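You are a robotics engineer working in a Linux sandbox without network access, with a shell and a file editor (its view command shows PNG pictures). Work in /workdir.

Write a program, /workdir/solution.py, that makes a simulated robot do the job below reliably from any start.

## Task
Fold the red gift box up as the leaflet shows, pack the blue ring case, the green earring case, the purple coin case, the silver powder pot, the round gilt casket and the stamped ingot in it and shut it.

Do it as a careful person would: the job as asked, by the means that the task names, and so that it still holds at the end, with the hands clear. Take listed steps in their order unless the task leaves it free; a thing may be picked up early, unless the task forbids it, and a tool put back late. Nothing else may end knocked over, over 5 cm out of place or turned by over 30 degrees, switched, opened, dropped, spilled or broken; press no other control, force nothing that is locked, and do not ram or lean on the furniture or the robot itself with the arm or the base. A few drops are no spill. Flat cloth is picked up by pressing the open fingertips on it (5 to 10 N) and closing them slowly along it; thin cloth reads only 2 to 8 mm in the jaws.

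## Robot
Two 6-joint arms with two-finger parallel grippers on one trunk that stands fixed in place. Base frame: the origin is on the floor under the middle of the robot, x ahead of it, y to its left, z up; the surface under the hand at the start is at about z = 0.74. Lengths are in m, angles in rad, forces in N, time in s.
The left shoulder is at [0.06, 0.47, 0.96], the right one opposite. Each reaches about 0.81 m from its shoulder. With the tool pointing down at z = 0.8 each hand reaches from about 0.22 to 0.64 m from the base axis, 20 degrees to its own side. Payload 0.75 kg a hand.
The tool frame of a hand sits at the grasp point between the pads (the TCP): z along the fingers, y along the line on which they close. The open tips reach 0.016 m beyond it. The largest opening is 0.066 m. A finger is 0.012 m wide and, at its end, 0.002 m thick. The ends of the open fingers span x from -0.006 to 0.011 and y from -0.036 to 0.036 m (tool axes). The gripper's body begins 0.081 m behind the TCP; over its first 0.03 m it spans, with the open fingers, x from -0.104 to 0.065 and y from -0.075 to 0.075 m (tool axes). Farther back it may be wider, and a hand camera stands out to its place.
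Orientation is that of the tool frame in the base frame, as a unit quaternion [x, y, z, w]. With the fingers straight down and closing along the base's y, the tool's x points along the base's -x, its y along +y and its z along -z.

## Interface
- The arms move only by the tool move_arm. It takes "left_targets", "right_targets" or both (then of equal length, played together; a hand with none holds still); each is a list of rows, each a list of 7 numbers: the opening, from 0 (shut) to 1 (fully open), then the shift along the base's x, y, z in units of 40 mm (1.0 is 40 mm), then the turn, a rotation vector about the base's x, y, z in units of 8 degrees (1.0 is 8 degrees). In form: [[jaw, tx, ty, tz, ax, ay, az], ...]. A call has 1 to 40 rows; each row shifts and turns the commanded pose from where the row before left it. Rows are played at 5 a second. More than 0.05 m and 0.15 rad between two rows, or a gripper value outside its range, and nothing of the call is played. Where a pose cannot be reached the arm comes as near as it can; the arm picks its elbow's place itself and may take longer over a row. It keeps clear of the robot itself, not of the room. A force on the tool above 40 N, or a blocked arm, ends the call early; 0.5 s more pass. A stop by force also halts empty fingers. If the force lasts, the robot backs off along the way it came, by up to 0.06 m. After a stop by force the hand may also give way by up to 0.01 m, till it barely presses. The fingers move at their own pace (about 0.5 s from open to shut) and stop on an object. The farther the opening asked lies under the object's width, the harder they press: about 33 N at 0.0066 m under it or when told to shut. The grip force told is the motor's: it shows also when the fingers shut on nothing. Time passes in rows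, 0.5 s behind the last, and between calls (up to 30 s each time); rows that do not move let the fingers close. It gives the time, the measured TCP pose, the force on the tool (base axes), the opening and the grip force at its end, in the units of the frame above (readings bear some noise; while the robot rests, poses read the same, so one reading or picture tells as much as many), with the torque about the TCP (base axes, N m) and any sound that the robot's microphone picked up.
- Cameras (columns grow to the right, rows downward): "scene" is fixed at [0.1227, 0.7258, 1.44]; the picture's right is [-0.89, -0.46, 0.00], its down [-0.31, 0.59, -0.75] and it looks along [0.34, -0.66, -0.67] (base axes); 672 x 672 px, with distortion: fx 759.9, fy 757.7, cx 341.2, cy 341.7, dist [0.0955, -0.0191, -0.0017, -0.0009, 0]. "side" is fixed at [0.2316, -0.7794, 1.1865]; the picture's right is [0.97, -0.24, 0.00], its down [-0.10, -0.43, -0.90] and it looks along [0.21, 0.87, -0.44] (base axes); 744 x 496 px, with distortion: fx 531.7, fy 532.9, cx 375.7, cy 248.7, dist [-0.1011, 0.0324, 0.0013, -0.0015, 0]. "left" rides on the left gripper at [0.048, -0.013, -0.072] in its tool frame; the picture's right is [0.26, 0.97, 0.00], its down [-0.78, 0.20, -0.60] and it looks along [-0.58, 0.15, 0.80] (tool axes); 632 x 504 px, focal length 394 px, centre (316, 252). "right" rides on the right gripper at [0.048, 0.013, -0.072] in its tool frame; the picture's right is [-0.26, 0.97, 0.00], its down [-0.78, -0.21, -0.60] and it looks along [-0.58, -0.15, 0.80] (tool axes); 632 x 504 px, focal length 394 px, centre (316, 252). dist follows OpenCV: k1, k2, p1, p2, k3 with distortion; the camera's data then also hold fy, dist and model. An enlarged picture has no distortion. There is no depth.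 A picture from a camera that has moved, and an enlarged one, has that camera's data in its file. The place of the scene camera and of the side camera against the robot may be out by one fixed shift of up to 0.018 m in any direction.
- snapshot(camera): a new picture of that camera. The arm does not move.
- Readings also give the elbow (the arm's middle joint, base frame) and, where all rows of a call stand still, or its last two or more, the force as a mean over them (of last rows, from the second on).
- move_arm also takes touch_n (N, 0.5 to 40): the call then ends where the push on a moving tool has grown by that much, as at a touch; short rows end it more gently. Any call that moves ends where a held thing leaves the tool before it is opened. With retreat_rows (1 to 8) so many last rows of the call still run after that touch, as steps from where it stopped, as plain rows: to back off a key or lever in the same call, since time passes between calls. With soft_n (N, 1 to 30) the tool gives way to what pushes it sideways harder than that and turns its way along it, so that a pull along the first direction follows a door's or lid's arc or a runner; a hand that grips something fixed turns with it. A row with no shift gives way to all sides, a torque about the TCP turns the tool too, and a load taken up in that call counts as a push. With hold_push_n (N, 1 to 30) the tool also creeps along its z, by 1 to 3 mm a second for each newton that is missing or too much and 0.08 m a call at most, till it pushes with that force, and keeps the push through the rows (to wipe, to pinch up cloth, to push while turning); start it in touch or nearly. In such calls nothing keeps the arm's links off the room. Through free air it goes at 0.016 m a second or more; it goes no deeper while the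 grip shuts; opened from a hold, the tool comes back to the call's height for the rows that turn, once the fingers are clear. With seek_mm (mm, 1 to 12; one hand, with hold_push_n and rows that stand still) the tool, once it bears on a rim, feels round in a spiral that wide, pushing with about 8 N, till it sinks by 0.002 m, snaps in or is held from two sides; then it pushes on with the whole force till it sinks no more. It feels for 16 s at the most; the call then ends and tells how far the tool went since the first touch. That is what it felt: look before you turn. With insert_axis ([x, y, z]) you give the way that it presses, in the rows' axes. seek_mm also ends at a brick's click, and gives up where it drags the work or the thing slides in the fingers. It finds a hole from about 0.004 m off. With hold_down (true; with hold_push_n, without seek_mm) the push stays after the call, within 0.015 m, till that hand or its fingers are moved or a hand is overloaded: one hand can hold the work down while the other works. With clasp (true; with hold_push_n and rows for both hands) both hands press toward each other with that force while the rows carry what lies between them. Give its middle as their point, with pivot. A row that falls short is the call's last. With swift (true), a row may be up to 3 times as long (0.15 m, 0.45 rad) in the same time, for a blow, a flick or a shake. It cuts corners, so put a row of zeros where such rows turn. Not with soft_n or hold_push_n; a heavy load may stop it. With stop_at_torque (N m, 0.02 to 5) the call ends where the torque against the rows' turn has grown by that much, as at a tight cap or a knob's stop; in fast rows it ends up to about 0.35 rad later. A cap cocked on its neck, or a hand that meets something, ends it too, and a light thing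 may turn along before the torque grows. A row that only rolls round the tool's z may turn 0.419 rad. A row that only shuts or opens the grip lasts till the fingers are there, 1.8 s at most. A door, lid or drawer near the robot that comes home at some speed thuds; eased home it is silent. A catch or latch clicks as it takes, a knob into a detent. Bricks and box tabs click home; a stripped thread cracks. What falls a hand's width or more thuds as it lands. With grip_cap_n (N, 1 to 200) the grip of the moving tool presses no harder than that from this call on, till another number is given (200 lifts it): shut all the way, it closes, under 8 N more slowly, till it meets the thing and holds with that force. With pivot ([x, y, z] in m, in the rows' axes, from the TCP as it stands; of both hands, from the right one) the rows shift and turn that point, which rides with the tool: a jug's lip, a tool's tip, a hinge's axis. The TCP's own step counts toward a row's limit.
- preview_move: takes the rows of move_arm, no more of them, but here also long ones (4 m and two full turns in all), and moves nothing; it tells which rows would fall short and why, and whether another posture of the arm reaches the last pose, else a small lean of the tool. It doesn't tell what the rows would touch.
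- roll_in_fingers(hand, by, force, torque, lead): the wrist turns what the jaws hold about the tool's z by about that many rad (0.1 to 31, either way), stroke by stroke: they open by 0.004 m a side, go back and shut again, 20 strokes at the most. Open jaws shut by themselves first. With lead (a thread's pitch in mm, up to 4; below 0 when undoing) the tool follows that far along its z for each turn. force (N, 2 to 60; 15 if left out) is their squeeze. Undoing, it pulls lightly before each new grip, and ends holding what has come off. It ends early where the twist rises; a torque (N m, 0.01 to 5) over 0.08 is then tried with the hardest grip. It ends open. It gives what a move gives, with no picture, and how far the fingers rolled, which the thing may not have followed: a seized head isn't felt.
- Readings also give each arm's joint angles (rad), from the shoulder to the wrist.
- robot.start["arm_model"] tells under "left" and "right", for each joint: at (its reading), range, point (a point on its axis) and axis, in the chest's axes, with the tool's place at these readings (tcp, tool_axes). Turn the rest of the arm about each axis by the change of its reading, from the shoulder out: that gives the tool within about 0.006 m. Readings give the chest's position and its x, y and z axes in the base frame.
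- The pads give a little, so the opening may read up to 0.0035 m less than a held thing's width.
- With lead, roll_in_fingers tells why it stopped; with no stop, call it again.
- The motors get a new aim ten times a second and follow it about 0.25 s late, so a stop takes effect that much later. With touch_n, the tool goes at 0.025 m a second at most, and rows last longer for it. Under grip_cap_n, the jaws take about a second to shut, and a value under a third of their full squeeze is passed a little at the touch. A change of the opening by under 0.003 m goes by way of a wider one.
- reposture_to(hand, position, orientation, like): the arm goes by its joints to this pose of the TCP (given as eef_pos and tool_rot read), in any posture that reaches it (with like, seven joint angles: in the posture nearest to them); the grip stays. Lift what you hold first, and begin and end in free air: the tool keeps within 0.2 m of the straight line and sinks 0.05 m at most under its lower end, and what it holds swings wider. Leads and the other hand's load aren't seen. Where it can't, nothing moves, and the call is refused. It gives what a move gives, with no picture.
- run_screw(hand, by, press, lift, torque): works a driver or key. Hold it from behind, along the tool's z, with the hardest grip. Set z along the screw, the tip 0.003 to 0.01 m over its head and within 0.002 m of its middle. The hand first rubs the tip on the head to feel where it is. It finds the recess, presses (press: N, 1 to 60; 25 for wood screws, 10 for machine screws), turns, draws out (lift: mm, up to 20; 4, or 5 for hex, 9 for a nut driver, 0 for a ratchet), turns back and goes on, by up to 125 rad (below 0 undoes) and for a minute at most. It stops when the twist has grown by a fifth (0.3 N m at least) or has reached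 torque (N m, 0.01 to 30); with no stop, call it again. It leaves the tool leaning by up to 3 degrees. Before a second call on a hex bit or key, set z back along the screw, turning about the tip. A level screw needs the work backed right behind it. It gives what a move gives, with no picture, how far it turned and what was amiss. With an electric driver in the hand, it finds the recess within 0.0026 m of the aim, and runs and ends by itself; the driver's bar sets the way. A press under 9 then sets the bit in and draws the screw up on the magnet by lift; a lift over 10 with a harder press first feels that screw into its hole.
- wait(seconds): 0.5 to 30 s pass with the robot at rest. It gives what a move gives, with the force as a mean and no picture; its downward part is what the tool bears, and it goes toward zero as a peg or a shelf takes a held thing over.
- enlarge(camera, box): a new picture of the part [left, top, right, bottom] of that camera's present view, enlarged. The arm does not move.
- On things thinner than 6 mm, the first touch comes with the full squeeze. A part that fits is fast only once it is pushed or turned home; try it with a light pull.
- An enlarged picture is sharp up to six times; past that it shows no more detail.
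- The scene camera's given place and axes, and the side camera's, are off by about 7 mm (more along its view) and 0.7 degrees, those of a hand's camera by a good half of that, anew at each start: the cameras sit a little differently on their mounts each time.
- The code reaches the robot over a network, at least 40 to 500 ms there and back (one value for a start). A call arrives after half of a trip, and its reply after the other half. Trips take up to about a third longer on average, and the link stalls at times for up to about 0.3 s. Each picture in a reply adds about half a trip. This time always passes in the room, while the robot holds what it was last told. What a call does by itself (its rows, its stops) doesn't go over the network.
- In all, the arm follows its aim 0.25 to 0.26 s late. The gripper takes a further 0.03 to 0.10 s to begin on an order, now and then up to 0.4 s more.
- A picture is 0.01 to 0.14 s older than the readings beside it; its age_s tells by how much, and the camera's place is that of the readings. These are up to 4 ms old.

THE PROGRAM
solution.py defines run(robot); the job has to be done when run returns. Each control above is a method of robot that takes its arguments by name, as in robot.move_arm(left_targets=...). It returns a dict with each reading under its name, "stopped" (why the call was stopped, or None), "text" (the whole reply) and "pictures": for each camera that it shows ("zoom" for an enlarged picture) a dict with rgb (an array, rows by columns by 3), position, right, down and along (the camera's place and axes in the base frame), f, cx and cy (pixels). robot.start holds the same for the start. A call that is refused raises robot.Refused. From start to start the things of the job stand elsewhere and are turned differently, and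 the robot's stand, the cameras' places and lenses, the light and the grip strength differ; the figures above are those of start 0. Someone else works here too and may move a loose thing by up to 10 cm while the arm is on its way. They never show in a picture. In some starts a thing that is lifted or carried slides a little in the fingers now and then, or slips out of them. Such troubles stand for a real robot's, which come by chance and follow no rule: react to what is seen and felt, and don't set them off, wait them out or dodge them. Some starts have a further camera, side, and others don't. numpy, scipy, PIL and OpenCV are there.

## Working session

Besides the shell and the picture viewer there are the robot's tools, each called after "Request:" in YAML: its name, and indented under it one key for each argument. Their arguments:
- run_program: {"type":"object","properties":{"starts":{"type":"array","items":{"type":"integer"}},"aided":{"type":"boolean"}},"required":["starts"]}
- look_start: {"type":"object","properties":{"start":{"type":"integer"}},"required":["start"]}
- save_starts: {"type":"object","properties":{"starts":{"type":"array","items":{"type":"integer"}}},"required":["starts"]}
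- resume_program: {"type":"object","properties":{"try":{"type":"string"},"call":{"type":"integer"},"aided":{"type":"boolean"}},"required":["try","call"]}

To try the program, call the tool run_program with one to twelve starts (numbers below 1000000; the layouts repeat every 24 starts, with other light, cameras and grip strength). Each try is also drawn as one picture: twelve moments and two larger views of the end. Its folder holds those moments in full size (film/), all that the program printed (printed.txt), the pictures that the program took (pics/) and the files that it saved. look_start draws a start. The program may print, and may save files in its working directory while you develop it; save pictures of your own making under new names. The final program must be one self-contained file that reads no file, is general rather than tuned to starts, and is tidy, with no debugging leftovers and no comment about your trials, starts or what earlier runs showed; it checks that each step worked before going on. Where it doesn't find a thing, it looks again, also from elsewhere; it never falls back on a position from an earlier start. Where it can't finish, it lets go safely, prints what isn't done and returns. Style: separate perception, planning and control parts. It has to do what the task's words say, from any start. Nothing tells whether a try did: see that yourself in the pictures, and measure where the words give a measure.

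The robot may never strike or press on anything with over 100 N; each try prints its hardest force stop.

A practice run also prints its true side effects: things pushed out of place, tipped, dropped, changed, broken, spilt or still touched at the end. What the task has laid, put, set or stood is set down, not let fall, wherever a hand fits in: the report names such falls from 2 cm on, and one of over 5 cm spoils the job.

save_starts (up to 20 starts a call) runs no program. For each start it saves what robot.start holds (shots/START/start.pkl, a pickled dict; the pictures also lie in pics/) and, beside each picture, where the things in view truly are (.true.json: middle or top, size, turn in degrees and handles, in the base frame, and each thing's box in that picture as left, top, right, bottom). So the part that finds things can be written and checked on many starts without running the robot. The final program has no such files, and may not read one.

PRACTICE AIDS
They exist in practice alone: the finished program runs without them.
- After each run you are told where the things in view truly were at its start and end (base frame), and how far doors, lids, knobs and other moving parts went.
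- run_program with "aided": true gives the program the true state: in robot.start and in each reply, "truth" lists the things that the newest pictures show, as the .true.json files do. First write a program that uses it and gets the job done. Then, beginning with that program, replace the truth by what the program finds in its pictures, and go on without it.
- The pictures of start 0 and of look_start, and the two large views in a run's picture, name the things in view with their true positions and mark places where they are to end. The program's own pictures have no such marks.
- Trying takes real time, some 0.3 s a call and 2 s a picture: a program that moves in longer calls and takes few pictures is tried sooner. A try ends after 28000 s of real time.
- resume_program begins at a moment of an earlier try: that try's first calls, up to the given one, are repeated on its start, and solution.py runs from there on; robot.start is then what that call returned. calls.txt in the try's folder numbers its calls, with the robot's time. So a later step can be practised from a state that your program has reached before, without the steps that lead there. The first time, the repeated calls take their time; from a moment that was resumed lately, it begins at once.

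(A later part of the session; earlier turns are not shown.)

View /workdir/tmp/pk_a.png

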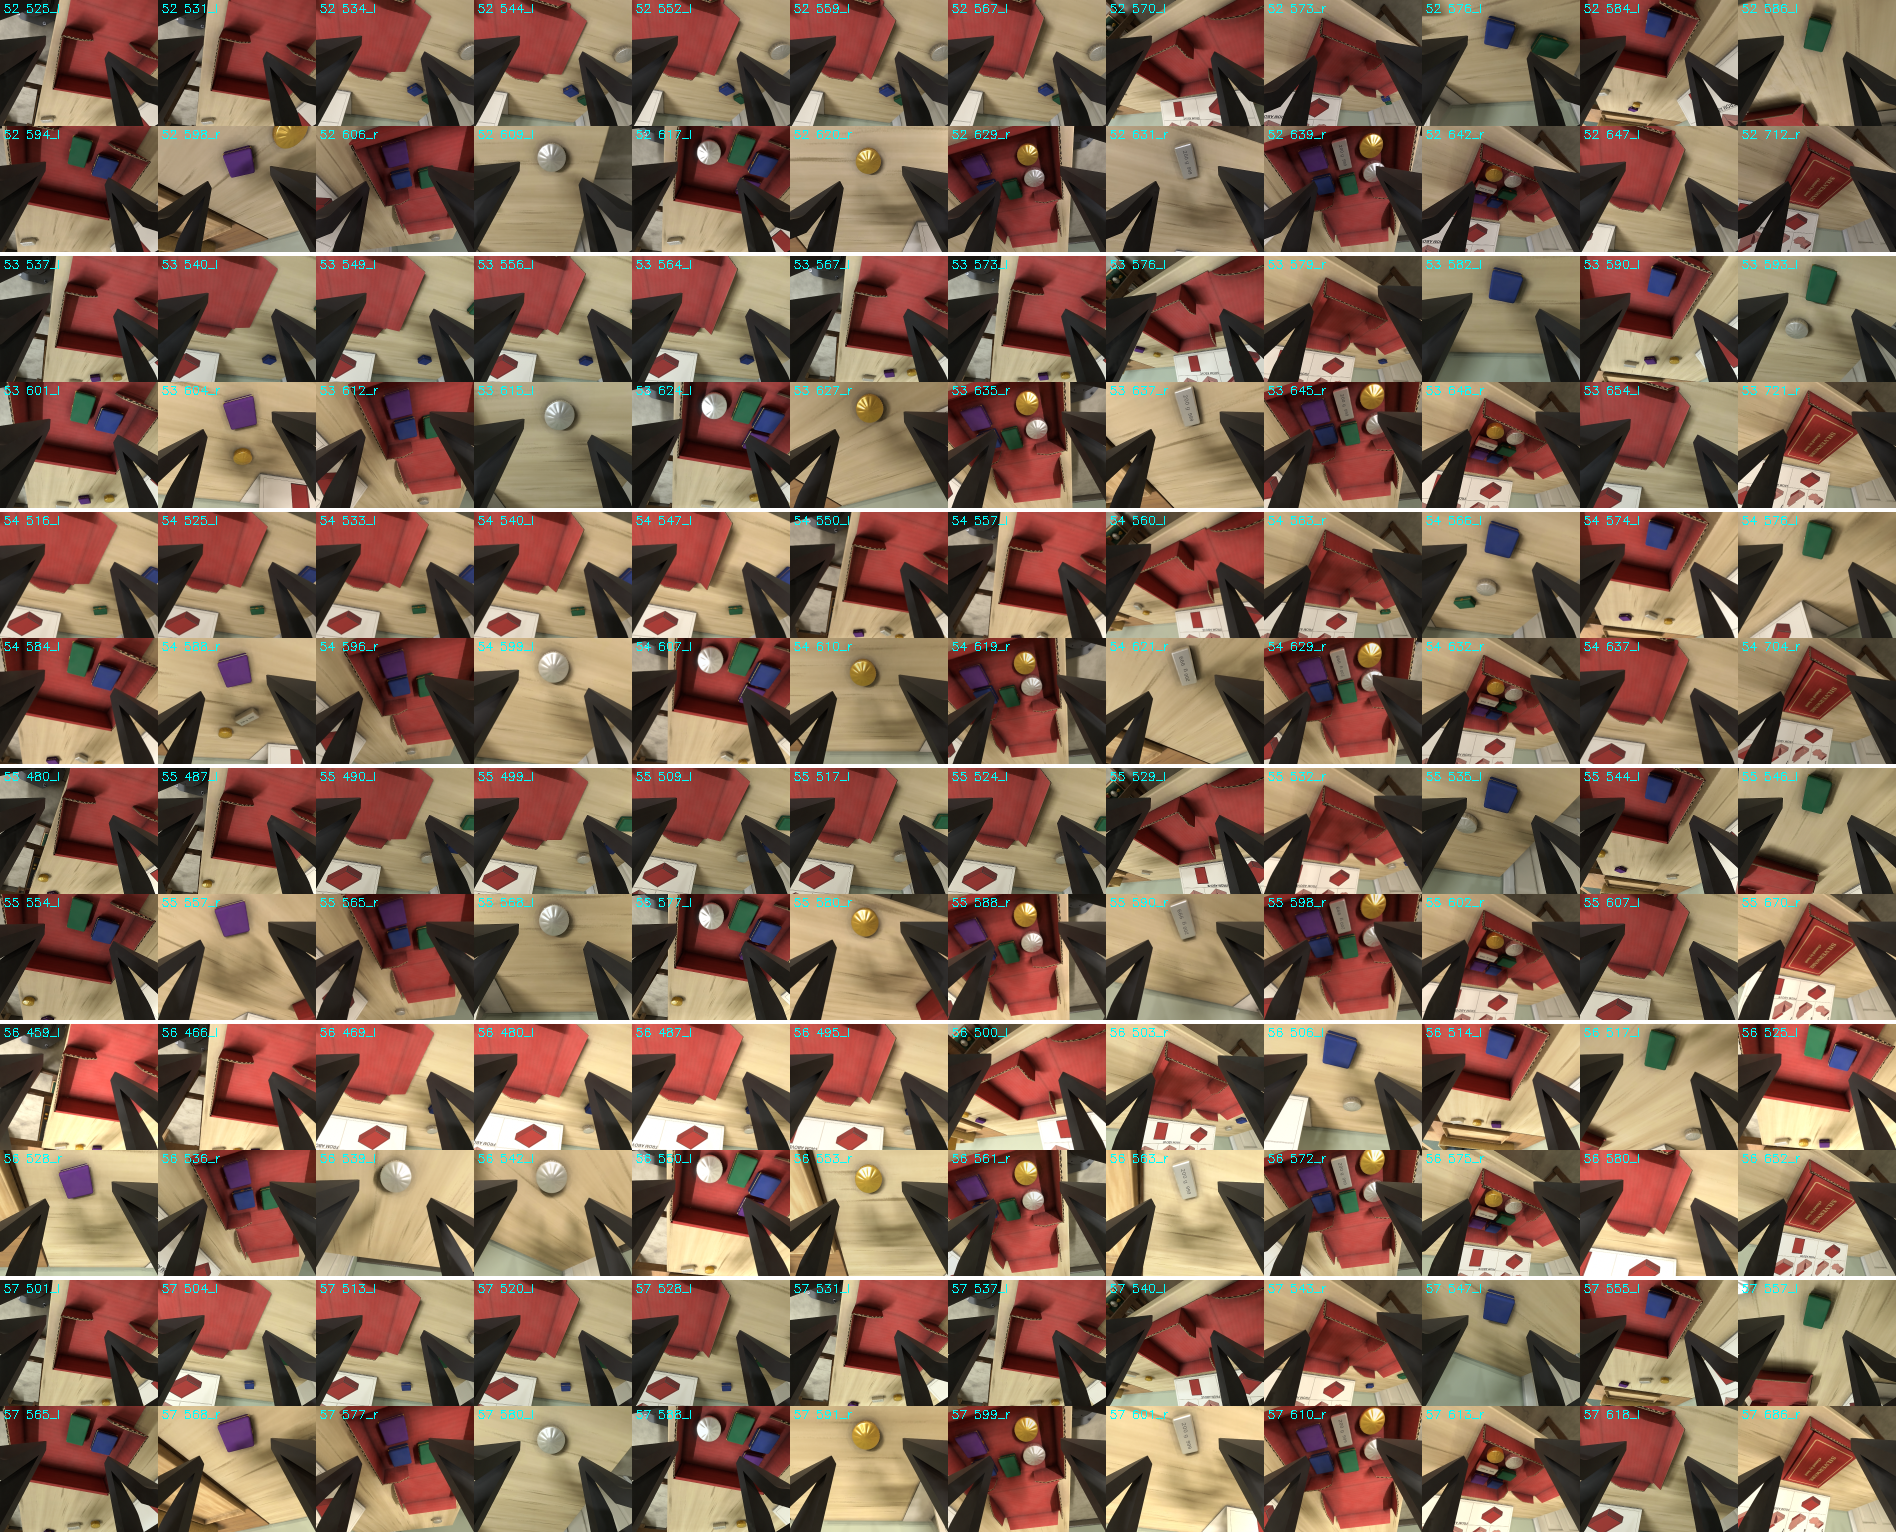

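View /workdir/tmp/pk_b.png

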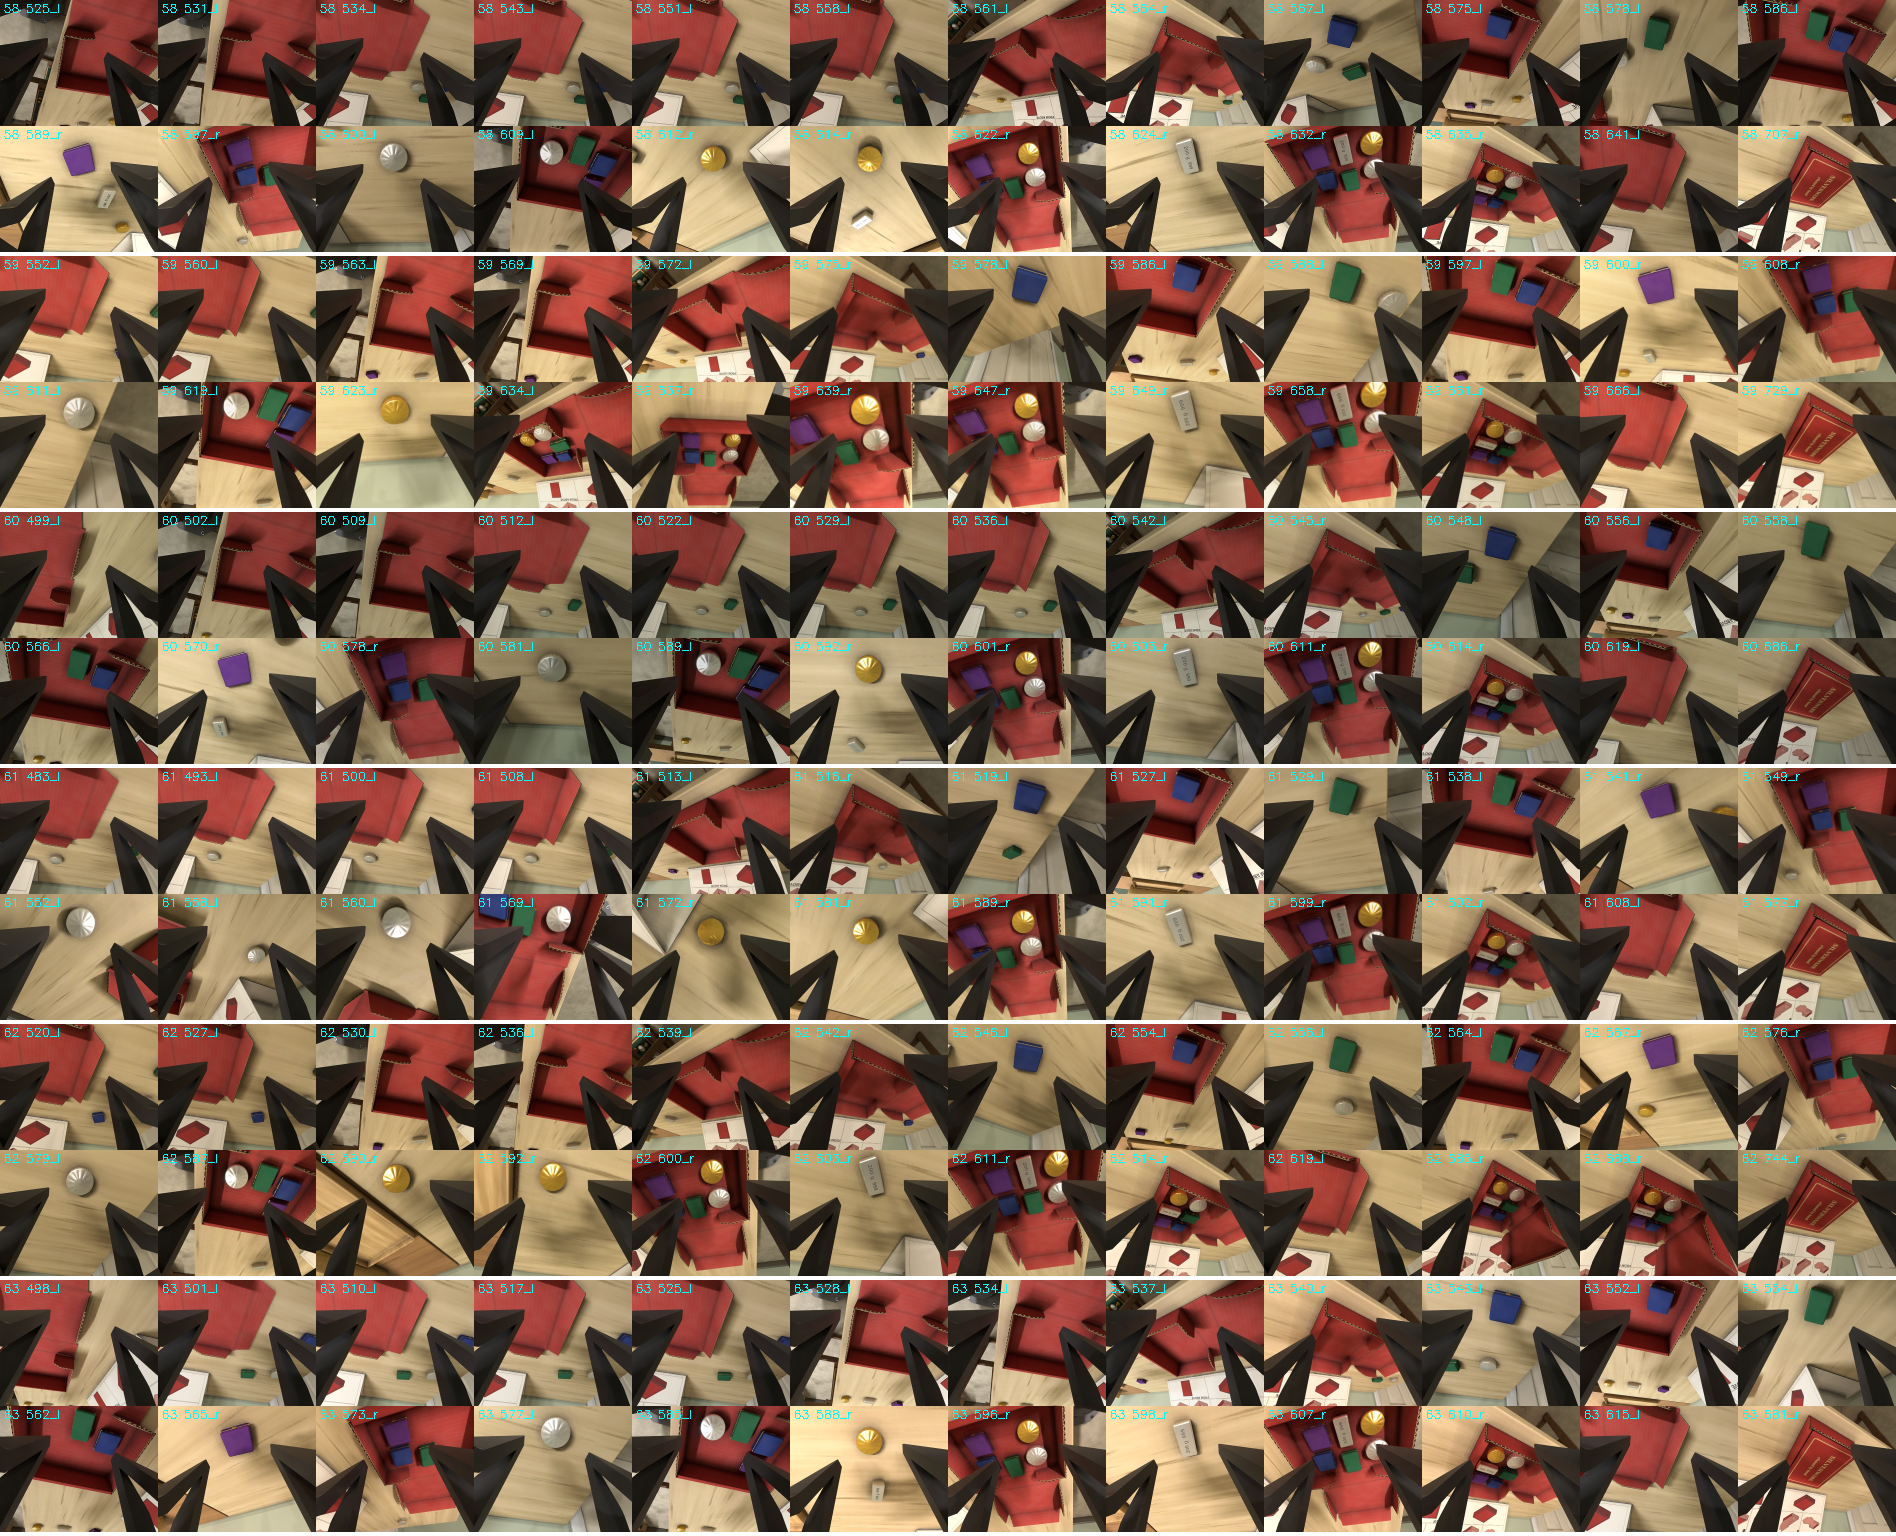

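```bash
cd /workdir && python3 - <<'E'
import glob,cv2,numpy as np
rows=[]
for k,ns in ((59,['623_right','634_left','637_right','639_right']),(61,['552_left','558_left','560_left','569_left'])):
    t=[]
    for n in ns:
        im=cv2.resize(cv2.imread(f'runs/032_start{k}/pics/{n}.png'),(474,378)); cv2.putText(im,f'{k} {n}',(5,20),0,0.6,(255,255,0),2); t.append(im)
    rows.append(np.hstack(t))
cv2.imwrite('tmp/retry.png',np.vstack(rows))
E
for k in 59 61; do echo == $k; tail -150 runs/032_start$k/calls.txt | head -85 | awk '{printf "%s %s %s | ", $1,$2,$4} END{print ""}'; done; sed -n '1516,1553p' solution.py
```

```text
== 59
523 1104.8 move_arm | 524 1104.8 snapshot | 525 1106.3 move_arm | 526 1109.1 move_arm | 527 1110.1 move_arm | 528 1114.7 move_arm | 529 1116.1 move_arm | 530 1117.9 move_arm | 531 1119.2 move_arm | 532 1119.3 snapshot | 533 1124.3 move_arm | 534 1124.4 snapshot | 535 1126.1 move_arm | 536 1129.0 move_arm | 537 1130.0 move_arm | 538 1133.8 move_arm | 539 1135.2 move_arm | 540 1137.1 move_arm | 541 1138.4 move_arm | 542 1138.5 snapshot | 543 1143.3 move_arm | 544 1145.3 move_arm | 545 1145.3 snapshot | 546 1147.0 move_arm | 547 1149.8 move_arm | 548 1150.8 move_arm | 549 1155.2 move_arm | 550 1156.5 move_arm | 551 1158.5 move_arm | 552 1159.9 move_arm | 553 1160.0 snapshot | 554 1165.9 move_arm | 555 1168.3 move_arm | 556 1168.3 snapshot | 557 1170.8 move_arm | 558 1173.9 move_arm | 559 1174.9 move_arm | 560 1179.3 move_arm | 561 1180.7 move_arm | 562 1182.7 move_arm | 563 1184.0 move_arm | 564 1184.1 snapshot | 565 1188.8 move_arm | 566 1192.7 move_arm | 567 1192.8 snapshot | 568 1194.5 move_arm | 569 1197.0 move_arm | 570 1198.1 move_arm | 571 1204.6 move_arm | 572 1206.0 move_arm | 573 1207.9 move_arm | 574 1209.3 move_arm | 575 1211.5 move_arm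 | 576 1217.5 move_arm | 577 1220.2 move_arm | 578 1220.3 snapshot | 579 1223.9 move_arm | 580 1227.3 move_arm | 581 1227.3 snapshot | 582 1231.3 move_arm | 583 1231.3 snapshot | 584 1233.9 move_arm | 585 1236.7 move_arm | 586 1238.0 move_arm | 587 1239.6 move_arm | 588 1241.1 move_arm | 589 1242.9 move_arm | 590 1244.2 move_arm | 591 1244.3 snapshot | 592 1248.8 move_arm | 593 1248.8 snapshot | 594 1250.5 move_arm | 595 1253.5 move_arm | 596 1254.5 move_arm | 597 1257.9 move_arm | 598 1259.3 move_arm | 599 1261.0 move_arm | 600 1262.4 move_arm | 601 1262.5 snapshot | 602 1267.1 move_arm | 603 1270.1 move_arm | 604 1270.2 snapshot | 605 1275.0 move_arm | 606 1276.0 move_arm | 607 1276.8 move_arm | 
== 61
471 1172.1 move_arm | 472 1174.2 move_arm | 473 1176.0 move_arm | 474 1176.4 snapshot | 475 1181.7 move_arm | 476 1182.1 snapshot | 477 1184.5 move_arm | 478 1188.6 move_arm | 479 1189.9 move_arm | 480 1194.2 move_arm | 481 1195.9 move_arm | 482 1198.1 move_arm | 483 1199.8 move_arm | 484 1200.3 snapshot | 485 1205.8 move_arm | 486 1209.9 move_arm | 487 1210.3 snapshot | 488 1212.4 move_arm | 489 1216.2 move_arm | 490 1217.5 move_arm | 491 1221.8 move_arm | 492 1223.5 move_arm | 493 1225.9 move_arm | 494 1227.6 move_arm | 495 1228.0 snapshot | 496 1234.0 move_arm | 497 1240.2 move_arm | 498 1240.6 snapshot | 499 1243.5 move_arm | 500 1248.0 move_arm | 501 1250.4 move_arm | 502 1259.2 move_arm | 503 1259.6 snapshot | 504 1265.3 move_arm | 505 1265.7 snapshot | 506 1268.0 move_arm | 507 1271.7 move_arm | 508 1273.0 move_arm | 509 1282.0 move_arm | 510 1284.4 move_arm | 511 1286.2 move_arm | 512 1288.5 move_arm | 513 1290.2 move_arm | 514 1290.7 snapshot | 515 1298.3 move_arm | 516 1304.3 move_arm | 517 1304.7 snapshot | 518 1308.0 move_arm | 519 1311.7 move_arm | 520 1313.0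 move_arm | 521 1316.2 move_arm | 522 1317.9 move_arm | 523 1320.0 move_arm | 524 1325.1 move_arm | 525 1325.5 snapshot | 526 1328.5 move_arm | 527 1332.2 move_arm | 528 1333.6 move_arm | 529 1341.3 move_arm | 530 1343.1 move_arm | 531 1345.2 move_arm | 532 1347.0 move_arm | 533 1347.5 snapshot | 534 1352.9 move_arm | 535 1353.3 snapshot | 536 1355.5 move_arm | 537 1359.7 move_arm | 538 1361.1 move_arm | 539 1365.0 move_arm | 540 1367.0 move_arm | 541 1369.1 move_arm | 542 1370.8 move_arm | 543 1371.3 snapshot | 544 1376.2 move_arm | 545 1379.5 move_arm | 546 1379.9 snapshot | 547 1385.5 move_arm | 548 1386.9 move_arm | 549 1388.0 move_arm | 550 1390.8 move_arm | 551 1391.3 snapshot | 552 1396.4 move_arm | 553 1400.7 move_arm | 554 1404.8 move_arm | 555 1407.0 move_arm | 
    def move(self, steps, learn=False, **options):
        """Plays each hand's steps, together, and tells whether they ran to their end.

        With learn, the end is in free air, so that what an arm then misses is its own error.
        """
        moving = list(steps)
        while True:
            steps = {**{hand: hand.stay(1) for hand in self.hands.values() if hand.slack}, **steps}
            rows, owners = self.rows(steps)
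            count = len(owners) if len(owners) <= 40 else owners.index(owners[40])
            targets = {f'{hand.name}_targets': own[:count] for hand, own in rows.items()}
            reply = self.read(self.robot.move_arm(**targets, **options))
            if reply['stopped']:
                for hand in self.hands.values():
                    hand.command, hand.slack, hand.in_step = hand.reading, hand not in moving, False
                row = re.search(r'row (\d+)', reply['text'])
                if 'held thing' not in reply['stopped'] or not row:
                    for hand in moving:
                        hand.relax()
                        hand.load = np.zeros(6)
                    return False
                going_on = owners[min(int(row.group(1)), count) - 1]
            else:
                for hand, own in steps.items():
                    hand.command, hand.slack = own[min(owners[count - 1], len(own) - 1)][1:], False
                if count == len(owners):
                    break
                going_on = owners[count]
            steps = {hand: own[min(going_on, len(own) - 1):] for hand, own in steps.items()}
        for hand in moving if learn else ():
            hand.bias = hand.bias + 0.7 * np.clip(hand.q - hand.goal, -0.03, 0.03)
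        return True

    def go(self, steps, **options):
        """A move through free air, which nothing may stop."""
        if not self.move(steps, learn=True, **options):
            raise Failed('an arm has met something on its way')
```

View /workdir/tmp/retry.png

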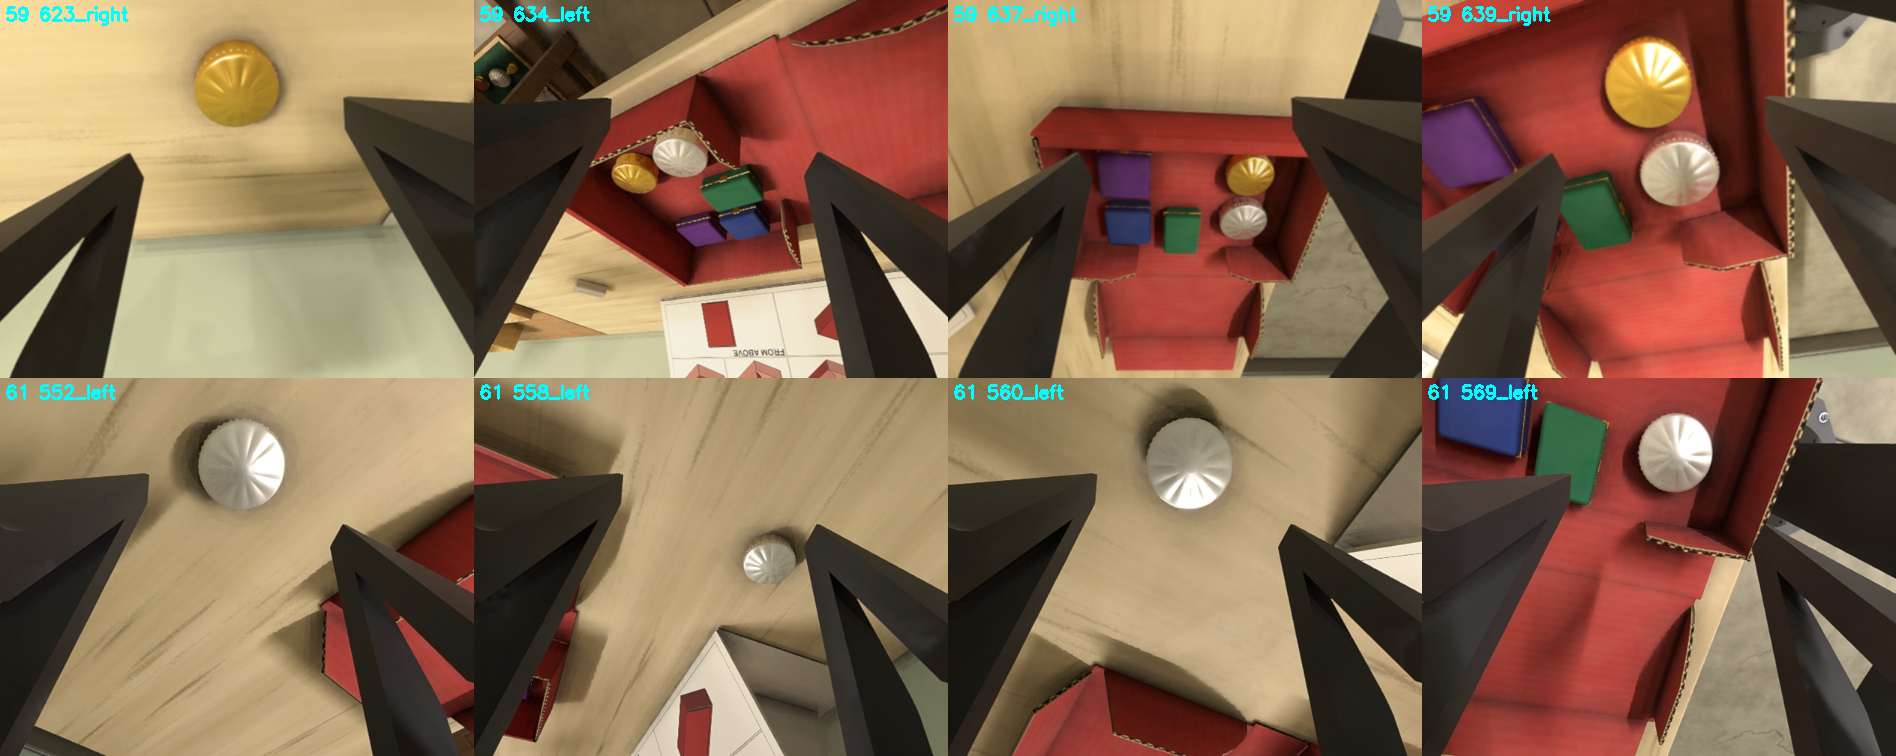

